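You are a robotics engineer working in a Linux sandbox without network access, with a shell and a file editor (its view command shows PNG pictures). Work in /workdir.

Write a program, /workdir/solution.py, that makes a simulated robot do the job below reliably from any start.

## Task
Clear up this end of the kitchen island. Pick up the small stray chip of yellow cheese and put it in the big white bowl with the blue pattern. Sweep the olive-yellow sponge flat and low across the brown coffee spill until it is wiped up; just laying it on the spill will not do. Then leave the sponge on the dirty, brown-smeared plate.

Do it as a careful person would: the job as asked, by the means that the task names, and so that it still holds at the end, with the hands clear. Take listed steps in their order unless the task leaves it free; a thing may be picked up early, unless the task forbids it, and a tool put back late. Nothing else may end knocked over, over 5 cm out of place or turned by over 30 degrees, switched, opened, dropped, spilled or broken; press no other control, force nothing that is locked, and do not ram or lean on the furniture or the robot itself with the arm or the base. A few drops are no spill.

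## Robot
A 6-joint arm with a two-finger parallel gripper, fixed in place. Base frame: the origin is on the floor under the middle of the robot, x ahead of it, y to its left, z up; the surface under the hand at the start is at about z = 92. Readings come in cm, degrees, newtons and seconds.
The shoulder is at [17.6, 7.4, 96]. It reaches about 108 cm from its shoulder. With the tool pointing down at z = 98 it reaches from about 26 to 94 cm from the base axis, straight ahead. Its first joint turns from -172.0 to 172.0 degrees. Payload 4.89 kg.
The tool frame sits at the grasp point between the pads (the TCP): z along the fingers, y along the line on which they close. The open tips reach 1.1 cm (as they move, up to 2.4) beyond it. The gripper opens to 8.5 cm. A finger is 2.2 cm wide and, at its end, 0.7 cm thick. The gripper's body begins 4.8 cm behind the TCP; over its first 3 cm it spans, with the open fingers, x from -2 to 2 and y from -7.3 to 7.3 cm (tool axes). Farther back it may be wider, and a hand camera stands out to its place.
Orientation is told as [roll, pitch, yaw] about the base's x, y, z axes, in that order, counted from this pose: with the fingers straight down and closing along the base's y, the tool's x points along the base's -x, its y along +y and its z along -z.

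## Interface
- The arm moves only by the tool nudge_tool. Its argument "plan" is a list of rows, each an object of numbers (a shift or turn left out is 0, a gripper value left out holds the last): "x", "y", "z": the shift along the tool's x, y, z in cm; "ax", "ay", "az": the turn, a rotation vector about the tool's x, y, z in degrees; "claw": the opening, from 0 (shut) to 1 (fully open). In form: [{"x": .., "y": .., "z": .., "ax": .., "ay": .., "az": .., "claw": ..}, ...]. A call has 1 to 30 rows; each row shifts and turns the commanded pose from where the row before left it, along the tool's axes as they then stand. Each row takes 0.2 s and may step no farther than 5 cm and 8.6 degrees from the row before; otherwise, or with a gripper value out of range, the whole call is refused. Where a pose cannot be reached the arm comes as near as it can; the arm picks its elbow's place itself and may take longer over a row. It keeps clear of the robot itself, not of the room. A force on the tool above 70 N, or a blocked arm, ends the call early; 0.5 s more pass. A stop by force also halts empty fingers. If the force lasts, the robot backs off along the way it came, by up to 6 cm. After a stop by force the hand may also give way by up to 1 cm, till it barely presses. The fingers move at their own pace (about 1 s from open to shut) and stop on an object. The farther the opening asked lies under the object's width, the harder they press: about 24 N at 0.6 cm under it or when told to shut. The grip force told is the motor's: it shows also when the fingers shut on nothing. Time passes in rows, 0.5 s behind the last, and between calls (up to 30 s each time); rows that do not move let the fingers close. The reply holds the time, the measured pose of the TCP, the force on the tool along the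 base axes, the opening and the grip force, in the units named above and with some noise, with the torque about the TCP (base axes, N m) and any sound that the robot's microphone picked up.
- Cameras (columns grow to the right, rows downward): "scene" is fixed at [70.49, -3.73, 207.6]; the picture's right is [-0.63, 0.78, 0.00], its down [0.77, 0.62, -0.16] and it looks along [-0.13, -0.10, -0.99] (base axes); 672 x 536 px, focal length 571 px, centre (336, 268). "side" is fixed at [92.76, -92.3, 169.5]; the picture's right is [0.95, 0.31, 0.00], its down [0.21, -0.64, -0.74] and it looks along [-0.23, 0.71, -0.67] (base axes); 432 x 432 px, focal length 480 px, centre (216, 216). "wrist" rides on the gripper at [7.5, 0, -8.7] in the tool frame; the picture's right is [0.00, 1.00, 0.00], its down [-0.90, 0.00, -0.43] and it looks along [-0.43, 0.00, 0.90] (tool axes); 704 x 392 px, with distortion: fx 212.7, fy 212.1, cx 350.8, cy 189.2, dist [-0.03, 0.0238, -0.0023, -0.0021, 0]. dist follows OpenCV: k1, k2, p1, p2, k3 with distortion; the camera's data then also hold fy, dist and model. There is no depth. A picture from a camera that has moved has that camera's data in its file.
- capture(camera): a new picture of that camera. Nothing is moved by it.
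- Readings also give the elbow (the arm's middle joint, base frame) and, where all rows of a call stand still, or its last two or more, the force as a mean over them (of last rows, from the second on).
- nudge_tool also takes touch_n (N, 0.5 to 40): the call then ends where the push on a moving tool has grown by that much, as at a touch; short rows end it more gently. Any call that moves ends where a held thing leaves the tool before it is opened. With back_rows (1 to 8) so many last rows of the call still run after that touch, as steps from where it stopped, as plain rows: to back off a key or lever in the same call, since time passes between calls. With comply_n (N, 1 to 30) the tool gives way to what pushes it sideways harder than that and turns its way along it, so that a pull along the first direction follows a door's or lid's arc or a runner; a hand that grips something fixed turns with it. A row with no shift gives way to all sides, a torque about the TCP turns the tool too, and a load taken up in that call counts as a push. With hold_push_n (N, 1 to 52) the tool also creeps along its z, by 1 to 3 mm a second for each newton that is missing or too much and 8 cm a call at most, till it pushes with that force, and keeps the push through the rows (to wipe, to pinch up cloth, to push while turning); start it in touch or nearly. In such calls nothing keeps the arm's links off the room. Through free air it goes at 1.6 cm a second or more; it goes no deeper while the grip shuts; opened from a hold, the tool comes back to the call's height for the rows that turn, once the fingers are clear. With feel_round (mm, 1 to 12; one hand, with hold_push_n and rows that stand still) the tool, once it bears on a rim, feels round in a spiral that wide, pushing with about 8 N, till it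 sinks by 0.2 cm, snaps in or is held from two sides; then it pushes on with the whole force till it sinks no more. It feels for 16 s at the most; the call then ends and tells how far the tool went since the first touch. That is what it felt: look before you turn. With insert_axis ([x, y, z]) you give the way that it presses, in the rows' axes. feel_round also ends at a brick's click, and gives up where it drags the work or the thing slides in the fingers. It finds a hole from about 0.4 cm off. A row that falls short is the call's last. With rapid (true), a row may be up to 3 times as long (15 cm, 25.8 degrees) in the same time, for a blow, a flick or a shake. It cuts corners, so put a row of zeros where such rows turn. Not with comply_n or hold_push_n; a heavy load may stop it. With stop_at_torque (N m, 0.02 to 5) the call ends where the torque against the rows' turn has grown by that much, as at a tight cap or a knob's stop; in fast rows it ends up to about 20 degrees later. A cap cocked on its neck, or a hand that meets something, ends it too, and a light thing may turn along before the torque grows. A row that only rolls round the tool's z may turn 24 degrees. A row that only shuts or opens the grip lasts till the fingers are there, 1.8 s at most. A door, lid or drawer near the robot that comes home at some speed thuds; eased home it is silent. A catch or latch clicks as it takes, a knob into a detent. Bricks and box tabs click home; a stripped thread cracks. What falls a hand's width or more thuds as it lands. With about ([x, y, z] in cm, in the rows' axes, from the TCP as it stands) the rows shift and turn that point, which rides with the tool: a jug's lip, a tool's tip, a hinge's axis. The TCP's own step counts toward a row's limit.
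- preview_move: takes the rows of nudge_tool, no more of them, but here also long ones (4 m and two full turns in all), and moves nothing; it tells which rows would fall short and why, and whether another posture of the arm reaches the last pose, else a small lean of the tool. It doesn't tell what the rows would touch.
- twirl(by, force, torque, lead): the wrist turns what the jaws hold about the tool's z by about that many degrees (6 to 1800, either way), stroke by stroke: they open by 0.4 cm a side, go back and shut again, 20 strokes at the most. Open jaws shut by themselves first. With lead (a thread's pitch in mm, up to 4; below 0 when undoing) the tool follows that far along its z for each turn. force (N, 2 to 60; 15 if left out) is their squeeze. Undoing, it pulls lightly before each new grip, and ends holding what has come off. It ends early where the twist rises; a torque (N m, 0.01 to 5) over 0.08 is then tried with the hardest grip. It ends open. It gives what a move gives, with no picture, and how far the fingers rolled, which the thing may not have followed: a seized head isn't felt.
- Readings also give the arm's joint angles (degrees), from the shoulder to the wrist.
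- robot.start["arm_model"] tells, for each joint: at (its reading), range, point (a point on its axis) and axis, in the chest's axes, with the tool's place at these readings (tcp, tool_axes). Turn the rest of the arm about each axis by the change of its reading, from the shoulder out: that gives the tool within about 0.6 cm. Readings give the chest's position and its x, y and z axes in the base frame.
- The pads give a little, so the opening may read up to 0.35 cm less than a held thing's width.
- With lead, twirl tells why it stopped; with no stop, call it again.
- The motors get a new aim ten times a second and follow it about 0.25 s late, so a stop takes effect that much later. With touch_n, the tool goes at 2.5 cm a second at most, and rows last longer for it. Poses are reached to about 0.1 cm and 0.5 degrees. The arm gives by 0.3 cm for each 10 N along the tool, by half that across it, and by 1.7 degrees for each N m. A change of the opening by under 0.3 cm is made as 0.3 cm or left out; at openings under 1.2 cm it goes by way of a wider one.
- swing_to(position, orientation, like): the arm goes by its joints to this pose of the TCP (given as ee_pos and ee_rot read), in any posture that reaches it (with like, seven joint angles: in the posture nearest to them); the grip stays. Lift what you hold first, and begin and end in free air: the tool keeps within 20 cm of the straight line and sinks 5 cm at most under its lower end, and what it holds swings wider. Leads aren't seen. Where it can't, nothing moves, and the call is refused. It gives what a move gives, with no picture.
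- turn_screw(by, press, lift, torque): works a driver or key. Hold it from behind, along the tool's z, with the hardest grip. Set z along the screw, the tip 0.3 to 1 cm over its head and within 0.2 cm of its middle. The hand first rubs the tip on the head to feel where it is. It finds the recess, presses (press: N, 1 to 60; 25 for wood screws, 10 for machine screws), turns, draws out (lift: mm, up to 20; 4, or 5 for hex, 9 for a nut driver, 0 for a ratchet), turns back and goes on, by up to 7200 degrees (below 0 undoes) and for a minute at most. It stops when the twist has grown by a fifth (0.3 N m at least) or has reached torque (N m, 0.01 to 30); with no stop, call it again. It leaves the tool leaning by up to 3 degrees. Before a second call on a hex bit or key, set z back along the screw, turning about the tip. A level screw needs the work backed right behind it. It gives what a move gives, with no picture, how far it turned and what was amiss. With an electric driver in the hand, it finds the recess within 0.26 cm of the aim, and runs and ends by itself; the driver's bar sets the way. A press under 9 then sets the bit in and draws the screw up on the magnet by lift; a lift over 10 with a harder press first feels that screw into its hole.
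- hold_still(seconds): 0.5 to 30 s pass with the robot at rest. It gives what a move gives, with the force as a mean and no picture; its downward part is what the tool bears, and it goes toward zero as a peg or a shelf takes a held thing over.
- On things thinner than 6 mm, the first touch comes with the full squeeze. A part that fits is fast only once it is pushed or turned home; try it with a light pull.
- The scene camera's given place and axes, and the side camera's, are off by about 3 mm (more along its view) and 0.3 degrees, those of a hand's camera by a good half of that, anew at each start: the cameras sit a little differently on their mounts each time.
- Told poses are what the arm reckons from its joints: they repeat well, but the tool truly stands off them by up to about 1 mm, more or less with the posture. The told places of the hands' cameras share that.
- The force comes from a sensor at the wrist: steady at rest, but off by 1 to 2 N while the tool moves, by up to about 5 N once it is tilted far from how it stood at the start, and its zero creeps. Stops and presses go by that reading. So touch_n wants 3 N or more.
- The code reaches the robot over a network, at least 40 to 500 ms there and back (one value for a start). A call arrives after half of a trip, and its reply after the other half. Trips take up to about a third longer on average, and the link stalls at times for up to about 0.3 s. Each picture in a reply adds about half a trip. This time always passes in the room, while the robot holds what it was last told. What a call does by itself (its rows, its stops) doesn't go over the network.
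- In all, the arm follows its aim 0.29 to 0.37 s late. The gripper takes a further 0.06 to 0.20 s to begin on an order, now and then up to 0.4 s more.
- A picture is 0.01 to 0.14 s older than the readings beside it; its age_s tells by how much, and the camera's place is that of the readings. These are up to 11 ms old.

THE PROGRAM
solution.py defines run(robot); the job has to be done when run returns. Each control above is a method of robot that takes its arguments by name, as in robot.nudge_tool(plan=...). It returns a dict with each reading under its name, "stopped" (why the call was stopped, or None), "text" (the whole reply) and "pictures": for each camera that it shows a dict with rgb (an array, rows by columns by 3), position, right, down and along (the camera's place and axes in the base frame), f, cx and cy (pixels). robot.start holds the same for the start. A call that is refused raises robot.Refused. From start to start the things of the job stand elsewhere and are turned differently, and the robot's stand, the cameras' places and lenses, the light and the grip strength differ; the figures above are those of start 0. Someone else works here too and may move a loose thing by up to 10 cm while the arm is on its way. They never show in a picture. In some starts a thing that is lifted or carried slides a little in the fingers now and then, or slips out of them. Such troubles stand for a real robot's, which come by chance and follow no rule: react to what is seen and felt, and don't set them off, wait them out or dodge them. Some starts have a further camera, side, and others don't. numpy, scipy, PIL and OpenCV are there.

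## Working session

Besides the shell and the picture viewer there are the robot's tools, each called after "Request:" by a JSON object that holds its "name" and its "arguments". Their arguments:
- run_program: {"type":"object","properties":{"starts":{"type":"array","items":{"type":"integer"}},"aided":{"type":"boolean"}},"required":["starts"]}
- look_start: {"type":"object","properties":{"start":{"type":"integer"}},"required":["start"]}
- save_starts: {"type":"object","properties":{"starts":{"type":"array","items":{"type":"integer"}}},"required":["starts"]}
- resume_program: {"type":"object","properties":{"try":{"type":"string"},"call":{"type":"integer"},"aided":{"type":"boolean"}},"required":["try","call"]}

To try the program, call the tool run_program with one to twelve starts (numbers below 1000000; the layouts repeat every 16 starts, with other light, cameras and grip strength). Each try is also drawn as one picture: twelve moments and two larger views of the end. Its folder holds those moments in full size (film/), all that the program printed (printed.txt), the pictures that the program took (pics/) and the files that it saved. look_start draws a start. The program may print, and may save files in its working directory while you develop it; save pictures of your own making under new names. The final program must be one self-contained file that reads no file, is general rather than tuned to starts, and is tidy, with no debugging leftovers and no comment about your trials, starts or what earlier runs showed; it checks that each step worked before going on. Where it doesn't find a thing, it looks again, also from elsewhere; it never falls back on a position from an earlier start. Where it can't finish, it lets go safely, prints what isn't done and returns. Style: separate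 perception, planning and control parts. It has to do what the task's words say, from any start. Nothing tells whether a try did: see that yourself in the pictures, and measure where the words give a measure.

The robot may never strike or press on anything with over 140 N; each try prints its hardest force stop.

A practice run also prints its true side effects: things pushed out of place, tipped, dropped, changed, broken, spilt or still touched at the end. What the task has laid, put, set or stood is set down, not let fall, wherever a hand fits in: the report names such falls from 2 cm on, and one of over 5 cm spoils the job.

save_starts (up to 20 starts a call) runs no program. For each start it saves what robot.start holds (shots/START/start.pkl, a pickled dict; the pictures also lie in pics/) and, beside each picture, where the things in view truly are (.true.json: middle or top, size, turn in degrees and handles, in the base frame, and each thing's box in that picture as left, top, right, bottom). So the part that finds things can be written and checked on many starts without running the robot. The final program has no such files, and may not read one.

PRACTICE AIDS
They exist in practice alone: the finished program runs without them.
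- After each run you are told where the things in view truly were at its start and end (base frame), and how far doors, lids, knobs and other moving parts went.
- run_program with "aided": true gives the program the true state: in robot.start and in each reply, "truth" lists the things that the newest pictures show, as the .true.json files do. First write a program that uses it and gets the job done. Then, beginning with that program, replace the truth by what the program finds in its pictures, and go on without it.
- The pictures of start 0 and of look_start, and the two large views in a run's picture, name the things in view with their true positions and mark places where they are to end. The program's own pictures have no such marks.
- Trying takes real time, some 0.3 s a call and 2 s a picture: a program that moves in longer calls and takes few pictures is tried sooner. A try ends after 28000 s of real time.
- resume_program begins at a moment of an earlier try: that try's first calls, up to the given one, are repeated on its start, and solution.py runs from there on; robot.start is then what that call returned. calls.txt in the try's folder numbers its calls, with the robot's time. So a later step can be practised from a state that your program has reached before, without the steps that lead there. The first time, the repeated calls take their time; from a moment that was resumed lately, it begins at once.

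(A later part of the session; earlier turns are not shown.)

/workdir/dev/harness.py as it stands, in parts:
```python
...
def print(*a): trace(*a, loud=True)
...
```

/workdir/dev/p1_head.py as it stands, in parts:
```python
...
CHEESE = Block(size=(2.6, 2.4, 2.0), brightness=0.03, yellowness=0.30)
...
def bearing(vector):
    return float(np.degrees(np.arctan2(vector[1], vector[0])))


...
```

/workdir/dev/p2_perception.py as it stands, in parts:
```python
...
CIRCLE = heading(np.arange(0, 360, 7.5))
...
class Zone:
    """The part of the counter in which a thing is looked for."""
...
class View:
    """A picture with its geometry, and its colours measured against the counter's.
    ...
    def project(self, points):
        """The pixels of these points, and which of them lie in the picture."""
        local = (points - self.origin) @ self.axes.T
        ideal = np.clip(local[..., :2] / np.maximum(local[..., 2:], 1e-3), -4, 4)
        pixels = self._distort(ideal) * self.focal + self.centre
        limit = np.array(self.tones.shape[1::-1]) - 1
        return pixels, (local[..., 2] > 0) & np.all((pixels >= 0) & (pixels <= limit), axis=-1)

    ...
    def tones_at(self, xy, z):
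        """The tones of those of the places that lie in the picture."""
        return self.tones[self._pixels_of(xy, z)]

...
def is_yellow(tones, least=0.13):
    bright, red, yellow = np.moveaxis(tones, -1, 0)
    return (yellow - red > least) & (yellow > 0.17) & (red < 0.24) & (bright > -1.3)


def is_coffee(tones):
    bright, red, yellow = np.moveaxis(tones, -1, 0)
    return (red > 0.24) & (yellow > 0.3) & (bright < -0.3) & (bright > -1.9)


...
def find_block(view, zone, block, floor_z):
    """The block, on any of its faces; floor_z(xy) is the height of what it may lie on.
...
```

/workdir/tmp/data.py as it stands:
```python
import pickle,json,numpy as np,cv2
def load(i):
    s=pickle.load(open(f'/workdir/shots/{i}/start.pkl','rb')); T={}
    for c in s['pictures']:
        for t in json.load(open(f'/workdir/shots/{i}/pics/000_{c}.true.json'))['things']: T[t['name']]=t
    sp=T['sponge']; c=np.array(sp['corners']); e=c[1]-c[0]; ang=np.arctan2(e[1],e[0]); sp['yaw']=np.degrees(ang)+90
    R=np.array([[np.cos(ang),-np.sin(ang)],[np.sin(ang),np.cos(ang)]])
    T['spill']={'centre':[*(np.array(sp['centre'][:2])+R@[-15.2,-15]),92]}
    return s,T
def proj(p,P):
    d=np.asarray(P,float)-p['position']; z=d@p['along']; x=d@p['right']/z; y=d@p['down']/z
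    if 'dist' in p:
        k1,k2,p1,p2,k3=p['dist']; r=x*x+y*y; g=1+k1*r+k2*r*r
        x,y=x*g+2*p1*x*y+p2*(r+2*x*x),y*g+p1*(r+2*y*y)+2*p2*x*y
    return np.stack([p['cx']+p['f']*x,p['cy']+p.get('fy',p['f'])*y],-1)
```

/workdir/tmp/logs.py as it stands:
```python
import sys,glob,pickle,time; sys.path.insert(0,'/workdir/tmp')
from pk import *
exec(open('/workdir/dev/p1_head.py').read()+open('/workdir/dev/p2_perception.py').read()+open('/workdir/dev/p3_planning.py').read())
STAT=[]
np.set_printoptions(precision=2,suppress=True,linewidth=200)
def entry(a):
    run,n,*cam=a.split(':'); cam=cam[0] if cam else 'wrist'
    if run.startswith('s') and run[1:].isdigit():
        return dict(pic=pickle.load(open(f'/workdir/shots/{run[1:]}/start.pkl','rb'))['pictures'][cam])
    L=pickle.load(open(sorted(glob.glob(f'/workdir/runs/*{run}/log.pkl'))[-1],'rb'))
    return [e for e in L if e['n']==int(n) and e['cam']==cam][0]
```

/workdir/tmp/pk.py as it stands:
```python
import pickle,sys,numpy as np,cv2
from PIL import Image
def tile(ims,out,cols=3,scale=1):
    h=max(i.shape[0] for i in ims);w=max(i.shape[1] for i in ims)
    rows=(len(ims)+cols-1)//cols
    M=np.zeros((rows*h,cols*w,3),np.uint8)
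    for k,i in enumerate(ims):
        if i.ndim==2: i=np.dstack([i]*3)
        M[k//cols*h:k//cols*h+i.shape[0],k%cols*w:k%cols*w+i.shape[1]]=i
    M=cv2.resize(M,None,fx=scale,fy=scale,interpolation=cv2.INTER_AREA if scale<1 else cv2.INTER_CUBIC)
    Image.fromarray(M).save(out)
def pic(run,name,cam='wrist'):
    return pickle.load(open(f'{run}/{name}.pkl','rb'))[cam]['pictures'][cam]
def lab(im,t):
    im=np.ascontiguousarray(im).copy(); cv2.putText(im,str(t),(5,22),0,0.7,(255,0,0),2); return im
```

View /workdir/runs/016_start200/film.png

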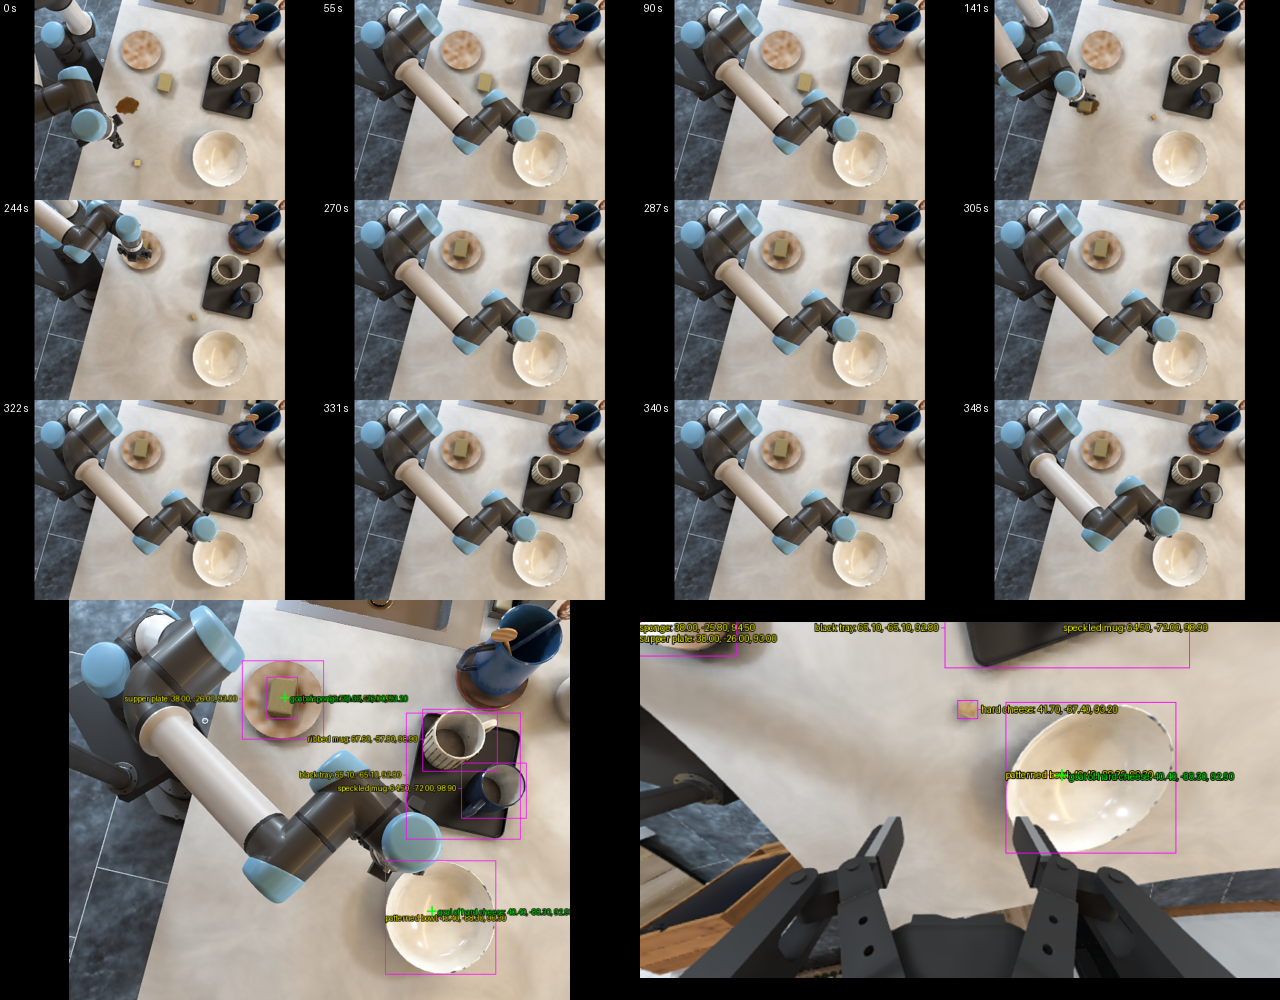

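```bash
cd /workdir && cut -c1-220 runs/016_start200/trace.txt | sed -n 1,140p
```

```text
FAULT kind ('cheese_on_rim', 'sponge_over_spill')
   sight bowl 647 err [-0.28 -0.62]   doubt 0.19
   sight bowl 212 none
   sight bowl 513 err [-0.28 -0.12]   doubt 0.17
   sight plate 647 err [-0.88 -0.42]   doubt 0.17
   sight plate 212 none
   sight plate 513 err [-0.38  0.33]   doubt 0.37
   sight sponge 647 err [-0.79 -0.65] dyaw 1.5 (8.6, 5.6, 3.2) doubt 0.22
   sight sponge 212 err [-1.43 -0.47] dyaw -4.5 (8.6, 5.6, 3.2) doubt 0.51
   sight sponge 513 err [-0.15  0.06] dyaw 3.0 (8.6, 5.6, 3.2) doubt 0.45
   sight cheese 647 err [-0.43 -0.63] dyaw 1.5 (2.6, 2.4, 2.0) doubt 0.23
   sight cheese 212 err [-0.11  0.2 ] dyaw 0.0 (2.6, 2.4, 2.0) doubt 0.32
   sight cheese 513 err [-0.17 -0.14] dyaw -4.5 (2.6, 2.4, 2.0) doubt 0.60
   sight spill 647 (array([ 17.15, -45.93]), None, np.float64(0.22))
   sight spill 212 (array([ 17.79, -45.73]), None, np.float64(0.22))
   sight spill 513 (array([ 17.57, -45.34]), None, np.float64(0.42))
1 ['get_clear', 'rest'] 0 t 2.6 [10.55, -55.0, 122.54] [-0.1, 0.0, 0.1] F [-0.1, -0.1, -0.1] gap 8.52 0.1 q 70.3 -99.5  
2 ['look_closely', 'travel'] 25 t 8.5 [0.15, -71.98, 106.94] [-0.2, -0.1, -178.5] F [0.2, 0.3, 0.1] gap 8.52 0.0 q 60.9 73.2  
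   sight cheese 212 err [0.03 0.08] dyaw 0.0 (2.6, 2.4, 2.0) doubt 0.16
   sight bowl 212 none
   sight bowl 647 err [-0.28 -0.62]   doubt 0.19
   sight bowl 513 err [-0.28 -0.12]   doubt 0.18
   sight plate 212 none
   sight plate 647 err [-0.88 -0.42]   doubt 0.17
   sight plate 513 err [-0.38  0.33]   doubt 0.35
   sight sponge 212 none
   sight sponge 647 err [-0.79 -0.63] dyaw 1.5 (8.6, 5.6, 3.2) doubt 0.22
   sight sponge 513 err [-0.16  0.03] dyaw 3.0 (8.6, 5.6, 3.2) doubt 0.47
   sight cheese 212 err [0.03 0.08] dyaw 0.0 (2.6, 2.4, 2.0) doubt 0.16
6 ['pick_up', 'set_gap'] 1 t 11.5 [0.15, -71.98, 106.95] [-0.2, -0.1, -179.0] F [0.2, 0.4, 0.0] gap 5.24 0.1 q 60.9 73.7  
7 ['pick_up', 'travel'] 7 t 13.8 [8.06, -71.17, 106.97] [-0.1, 0.2, 146.9] F [-0.4, 0.1, -0.3] gap 5.24 0.1 q 63.6 113.9  
8 ['pick_up', 'travel'] 17 t 18.1 [8.06, -71.18, 99.71] [-0.1, 0.2, 146.9] F [-0.1, 0.4, 0.4] gap 5.24 0.1 q 72.1 113.8  
9 ['settle', 'rest'] 0 t 19.4 [8.06, -71.18, 99.71] [-0.1, 0.3, 146.9] F [0.3, 0.0, 0.2] gap 5.24 0.1 q 72.1 113.8  
   sight cheese 212 err [ 0.32 -0.12] dyaw 0.0 (2.4, 2.0, 2.6) doubt 0.12
11 ['pick_up', 'feel_toward'] 15 t 23.7 [8.05, -71.18, 94.77] [-0.1, 0.2, 146.9] F [0.1, 0.2, 0.0] gap 5.24 0.1 q 76.5 113.8  
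   sight cheese 212 err [ 0.2  -0.06] dyaw 1.5 (2.6, 2.4, 2.0) doubt 0.20
13 ['pick_up', 'set_gap'] 1 t 25.8 [8.05, -71.18, 94.78] [-0.1, 0.3, 146.9] F [0.2, 0.3, 0.2] gap 2.36 30.8 q 76.5 113.8  
14 ['rise', 'straight'] 5 t 27.7 [8.01, -71.18, 99.8] [-0.1, 0.2, 146.9] F [-0.2, 0.3, -0.3] gap 2.36 30.6 q 72.0 113.8  
15 ['pick_up', 'rise'] 5 t 29.6 [8.06, -71.16, 107.03] [-0.1, 0.3, 146.9] F [-0.2, 0.3, -0.3] gap 2.36 30.6 q 63.6 113.8  
16 ['pick_up', 'travel'] 8 t 32.1 [29.46, -78.48, 106.99] [-0.1, 0.0, 146.9] F [0.0, 0.2, -0.3] gap 2.36 30.4 q 29.0 130.3  
FAULT: dropping cheese at [ 29.46 -78.48 106.99]
17 ['pick_up', 'set_gap'] 1 t 33.6 [29.43, -78.53, 107.02] [-0.1, 0.1, 146.9] F [-0.3, 0.2, 0.1] gap 4.36 0.1 q 28.8 130.3  ['heard: thud']
18 ['pick_up', 'rest'] 0 t 34.9 [29.42, -78.53, 107.01] [-0.1, 0.1, 146.9] F [-0.3, 0.1, 0.1] gap 4.36 0.1 q 28.8 130.3  
19 ['pick_up', 'set_gap'] 1 t 36.8 [29.42, -78.53, 107.01] [-0.1, 0.1, 146.9] F [-0.2, 0.2, 0.1] gap 1.16 0.1 q 28.8 130.3  
Setback: injected drop
20 ['get_clear', 'rest'] 0 t 38.0 [29.42, -78.53, 107.01] [-0.1, 0.1, 146.9] F [-0.3, 0.0, 0.0] gap 1.16 0.0 q 28.8 130.3  
21 ['release', 'set_gap'] 1 t 39.5 [29.42, -78.53, 107.01] [-0.1, 0.1, 146.9] F [-0.4, 0.4, 0.1] gap 3.16 0.0 q 28.8 130.3  
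22 ['look_closely', 'travel'] 9 t 42.2 [22.24, -80.32, 107.04] [0.0, 0.2, -163.3] F [0.0, 0.0, -0.5] gap 3.16 0.1 q 28.9 75.3  
   truth 23 hard cheese [8.0, -71.2, 93.0] -> [41.7, -67.4, 93.2] 90
   sight cheese 212 none
   sight cheese 212 none
   sight cheese 647 none
   sight cheese 513 none
   sight cheese 212 none
   sight cheese 647 none
   sight cheese 513 err [ 1.05 -0.85] dyaw -36.0 (2.6, 2.4, 2.0) doubt 0.88
27 ['look_closely', 'travel'] 6 t 45.9 [36.21, -71.8, 106.98] [0.1, -0.3, -151.6] F [-0.2, 0.5, 0.3] gap 3.16 0.0 q 45.3 74.6  
   sight cheese 212 none
   sight cheese 212 none
   sight cheese 647 none
   sight cheese 513 err [ 1.04 -0.83] dyaw 40.5 (2.6, 2.4, 2.0) doubt 0.85
32 ['look_closely', 'travel'] 3 t 48.9 [36.17, -71.82, 106.99] [0.0, -0.2, -151.7] F [-0.3, 0.5, 0.1] gap 3.16 0.0 q 45.2 74.6  
   sight cheese 212 none
   sight cheese 212 none
   sight cheese 647 none
   sight cheese 513 err [ 0.99 -0.81] dyaw 40.5 (2.6, 2.4, 2.0) doubt 0.86
37 ['look_closely', 'travel'] 3 t 51.9 [36.08, -71.8, 107.01] [0.0, -0.2, -151.7] F [-0.2, 0.1, 0.2] gap 3.16 0.0 q 45.5 74.5  
   sight cheese 212 none
   sight cheese 212 none
   sight cheese 647 none
   sight cheese 513 err [ 1.03 -0.84] dyaw 40.5 (2.6, 2.4, 2.0) doubt 0.86
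Setback: the cheese doesn't show from close by
42 ['get_clear', 'rest'] 0 t 54.7 [36.09, -71.8, 107.01] [0.0, -0.2, -151.7] F [-0.4, 0.1, 0.1] gap 3.16 0.2 q 45.5 74.5  
   sight cheese 212 none
   sight cheese 647 none
   sight cheese 513 err [ 1.04 -0.87] dyaw 40.5 (2.6, 2.4, 2.0) doubt 0.82
46 ['look_closely', 'travel'] 3 t 57.3 [36.17, -71.83, 106.98] [0.0, -0.2, -151.7] F [-0.2, 0.2, 0.1] gap 3.16 0.1 q 45.2 74.6  
   sight cheese 212 none
   sight cheese 212 none
   sight cheese 647 none
   sight cheese 513 err [ 1.03 -0.84] dyaw 40.5 (2.6, 2.4, 2.0) doubt 0.90
51 ['look_closely', 'travel'] 3 t 60.4 [36.16, -71.83, 106.99] [0.0, -0.2, -151.7] F [-0.2, 0.2, 0.4] gap 3.16 0.1 q 45.2 74.6  
   sight cheese 212 none
   sight cheese 212 none
   sight cheese 647 none
   sight cheese 513 err [ 1.04 -0.83] dyaw 40.5 (2.6, 2.4, 2.0) doubt 0.87
56 ['look_closely', 'travel'] 3 t 63.4 [36.16, -71.83, 106.99] [0.0, -0.2, -151.7] F [-0.4, 0.5, 0.3] gap 3.16 0.0 q 45.2 74.6  
   sight cheese 212 none
   sight cheese 212 none
   sight cheese 647 none
   sight cheese 513 err [ 1.04 -0.83] dyaw 40.5 (2.6, 2.4, 2.0) doubt 0.85
61 ['look_closely', 'travel'] 3 t 66.5 [36.16, -71.83, 106.99] [0.0, -0.2, -151.7] F [-0.2, 0.4, 0.1] gap 3.16 0.2 q 45.2 74.6  
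   sight cheese 212 none
   sight cheese 212 none
   sight cheese 647 none
   sight cheese 513 err [ 1.  -0.8] dyaw 42.0 (2.6, 2.4, 2.0) doubt 0.88
Setback: the cheese doesn't show from close by
66 ['get_clear', 'rest'] 0 t 69.2 [36.16, -71.83, 106.99] [0.0, -0.2, -151.7] F [-0.3, 0.4, 0.1] gap 3.16 0.1 q 45.2 74.6  
   sight cheese 212 none
   sight cheese 647 none
   sight cheese 513 err [ 1.04 -0.83] dyaw 40.5 (2.6, 2.4, 2.0) doubt 0.87
70 ['look_closely', 'travel'] 3 t 71.9 [36.16, -71.83, 106.99] [0.0, -0.2, -151.7] F [0.1, 0.5, 0.1] gap 3.16 0.1 q 45.2 74.6  
   sight cheese 212 none
   sight cheese 212 none
   sight cheese 647 none
   sight cheese 513 err [ 1.04 -0.83] dyaw 40.5 (2.6, 2.4, 2.0) doubt 0.85
75 ['look_closely', 'travel'] 3 t 74.9 [36.16, -71.83, 106.99] [0.0, -0.2, -151.7] F [-0.2, 0.1, 0.0] gap 3.16 0.1 q 45.2 74.6  
   sight cheese 212 none
   sight cheese 212 none
   sight cheese 647 none
   sight cheese 513 err [ 1.04 -0.87] dyaw 40.5 (2.6, 2.4, 2.0) doubt 0.84
80 ['look_closely', 'travel'] 3 t 78.0 [36.16, -71.83, 106.99] [0.0, -0.2, -151.7] F [-0.3, 0.6, 0.1] gap 3.16 0.0 q 45.2 74.6  
   sight cheese 212 none
   sight cheese 212 none
   sight cheese 647 none
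   sight cheese 513 err [ 1.04 -0.83] dyaw 40.5 (2.6, 2.4, 2.0) doubt 0.85
85 ['look_closely', 'travel'] 3 t 81.0 [36.16, -71.83, 106.99] [0.0, -0.2, -151.7] F [-0.2, 0.5, 0.2] gap 3.16 0.1 q 45.2 74.6  
   sight cheese 212 none
   sight cheese 212 none
   sight cheese 647 none
   sight cheese 513 err [ 1.04 -0.83] dyaw 40.5 (2.6, 2.4, 2.0) doubt 0.88
Setback: the cheese doesn't show from close by
90 ['get_clear', 'rest'] 0 t 83.8 [36.16, -71.83, 106.99] [0.0, -0.2, -151.7] F [-0.6, 0.5, 0.4] gap 3.16 0.0 q 45.2 74.6  
   sight cheese 212 none
   sight cheese 647 none
   sight cheese 513 err [ 1.03 -0.83] dyaw 40.5 (2.6, 2.4, 2.0) doubt 0.86
94 ['look_closely', 'travel'] 3 t 86.5 [36.16, -71.83, 106.99] [0.0, -0.2, -151.7] F [-0.3, 0.5, 0.0] gap 3.16 0.1 q 45.2 74.6  
   sight cheese 212 none
   sight cheese 212 none
   sight cheese 647 none
   sight cheese 513 err [ 1.11 -0.84] dyaw -42.0 (2.6, 2.4, 2.0) doubt 0.88
99 ['look_closely', 'travel'] 3 t 89.5 [36.16, -71.83, 106.99] [0.0, -0.2, -151.7] F [-0.3, 0.3, 0.1] gap 3.16 0.0 q 45.2 74.6  
   sight cheese 212 none
   sight cheese 212 none
   sight cheese 647 none
   sight cheese 513 err [ 1.04 -0.83] dyaw 40.5 (2.6, 2.4, 2.0) doubt 0.90
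104 ['look_closely', 'travel'] 3 t 92.5 [36.16, -71.83, 106.99] [0.0, -0.2, -151.7] F [-0.2, 0.5, 0.2] gap 3.16 0.1 q 45.2 74.6  
   sight cheese 212 none
   sight cheese 212 none
   sight cheese 647 none
```

```bash
cd /workdir && cat tmp/sel.py; cat > tmp/dbg_cheese.py <<'E'
import sys; sys.path.insert(0,'/workdir/tmp')
from logs import *
tiles=[]
for a in sys.argv[1:]:
    e=entry(a); v=View(e['pic']); t=e['known']['hard cheese']; c=np.array(t['centre'])
    px,_=v.project(c); x,y=px.astype(int); r=30
    im=np.asarray(e['pic']['rgb']); 
    def crop(i): return cv2.resize(cv2.copyMakeBorder(i,r,r,r,r,0)[y:y+2*r,x:x+2*r],(300,300),interpolation=cv2.INTER_NEAREST)
    m=np.dstack([is_yellow(v.tones,.13),is_yellow(v.tones,.2),is_coffee(v.tones)]).astype(np.uint8)*255
    tiles.append(np.vstack([crop(im),crop(m)]))
    top=v.tones_at(c[:2]+CIRCLE*.5,c[2]+1.1); print(a,t['centre'],t.get('tilt'),np.median(top,0), find_block(v,Zone(c[:2],5),CHEESE,lambda xy:92.))
cv2.imwrite('/workdir/tmp/a.png',np.hstack(tiles)[...,::-1])
E
python3 tmp/dbg_cheese.py start200:3 start200:28 start200:30:scene start200:31:side start200:23
```

```text
import sys; sys.path.insert(0,'tmp')
from pk import *
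ims=[]
for a in sys.argv[1:]:
    run,n,*cam=a.split(':'); cam=cam[0] if cam else 'wrist'
    import glob
    L=pickle.load(open(sorted(glob.glob(f'runs/*{run}/log.pkl'))[-1],'rb'))
    ims+=[lab(e['pic']['rgb'],a) for e in L if e['n']==int(n) and e['cam']==cam]
cols=4 if len(ims)>9 else 3 if len(ims)>4 else 2
tile(ims,'tmp/a.png',cols=cols,scale=min(1,1500/(cols*max(i.shape[1] for i in ims))))
start200:3 [8.0, -71.2, 93.0] 0 [0.03 0.12 0.43] Sighting(xy=array([  8.03, -71.12]), doubt=np.float64(0.15748470291248243), yaw=np.float64(147.0), size=(2.6, 2.4, 2.0), outline=None)
start200:28 [41.7, -67.4, 93.2] 90 [-0.13  0.13  0.24] None
start200:30:scene [41.7, -67.4, 93.2] 90 [-1.11  0.04  0.05] None
start200:31:side [41.7, -67.4, 93.2] 90 [-0.13  0.16  0.3 ] Sighting(xy=array([ 42.74, -68.23]), doubt=np.float64(0.8501860858465844), yaw=np.float64(139.5), size=(2.6, 2.4, 2.0), outline=None)
start200:23 [41.7, -67.4, 93.2] 90 [nan nan nan] None
numpy/_core/fromnumeric.py:3860: RuntimeWarning: Mean of empty slice.
  return _methods._mean(a, axis=axis, dtype=dtype,
numpy/_core/_methods.py:136: RuntimeWarning: invalid value encountered in divide
  ret = um.true_divide(
```

View /workdir/tmp/a.png

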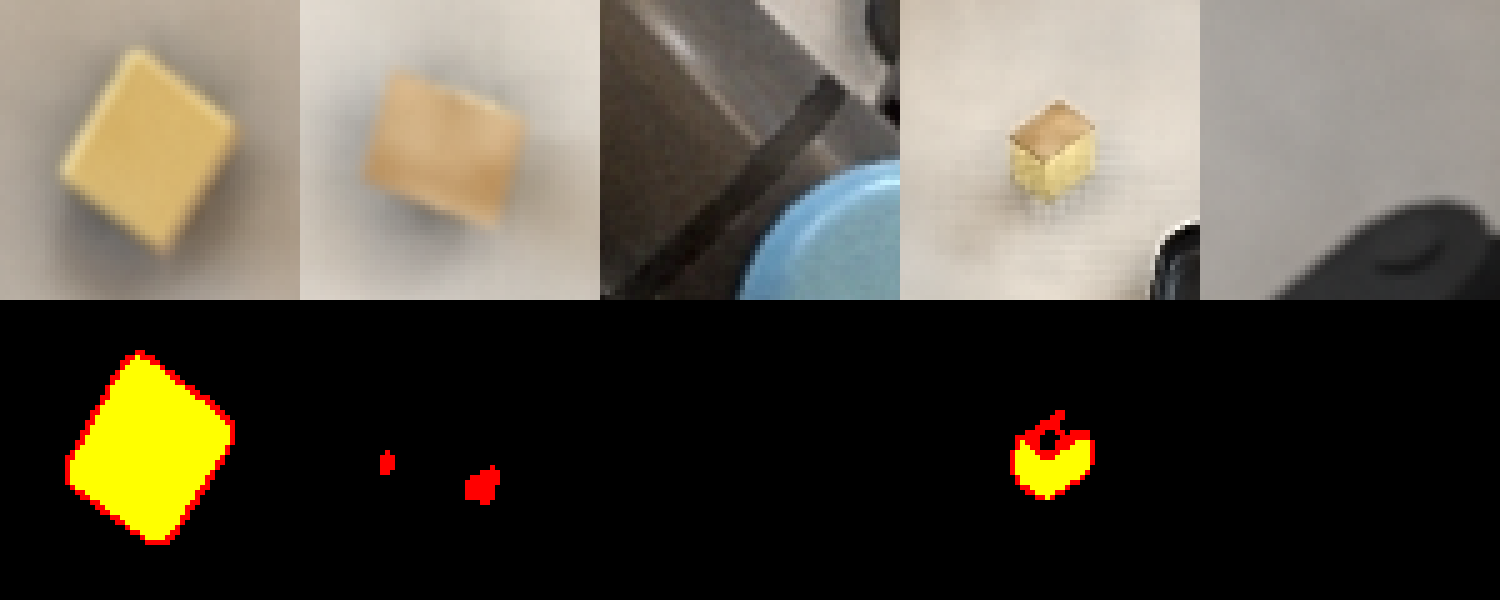

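```bash
cd /workdir && cat > tmp/rind.py <<'E'
import sys,os; sys.path.insert(0,'/workdir/tmp')
from logs import *
from data import load
tiles=[]
for i in sorted(int(x) for x in os.listdir('/workdir/shots')):
    s,T=load(i); t=T['hard cheese']; c=np.array(t['centre'])
    if 'side' not in s['pictures']: continue
    p=s['pictures']['side']; v=View(p); px,ok=v.project(c)
    if not ok: continue
    x,y=px.astype(int); r=14
    rel=(bearing(v.origin[:2]-c[:2])-t['yaw'])%360
    im=cv2.resize(cv2.copyMakeBorder(np.asarray(p['rgb']),r,r,r,r,0)[y:y+2*r,x:x+2*r],(150,150),interpolation=cv2.INTER_CUBIC)
    cv2.putText(im,f'{i}: {rel:.0f}',(3,14),0,.5,(0,0,0),1); tiles.append((rel,im))
print(t)
tiles=[im for _,im in sorted(tiles,key=lambda a:a[0])]
while len(tiles)%10: tiles.append(tiles[0]*0)
cv2.imwrite('/workdir/tmp/a.png',np.vstack([np.hstack(tiles[i:i+10]) for i in range(0,len(tiles),10)])[...,::-1])
E
python3 tmp/rind.py
```

```text
{'name': 'hard cheese', 'centre': [7.6, -82.8, 93.0], 'size': [2.6, 2.4, 2.0], 'yaw': 123.0, 'tilt': 0, 'foot_top_z': [92.0, 94.0], 'box': [227, 337, 238, 349]}
```

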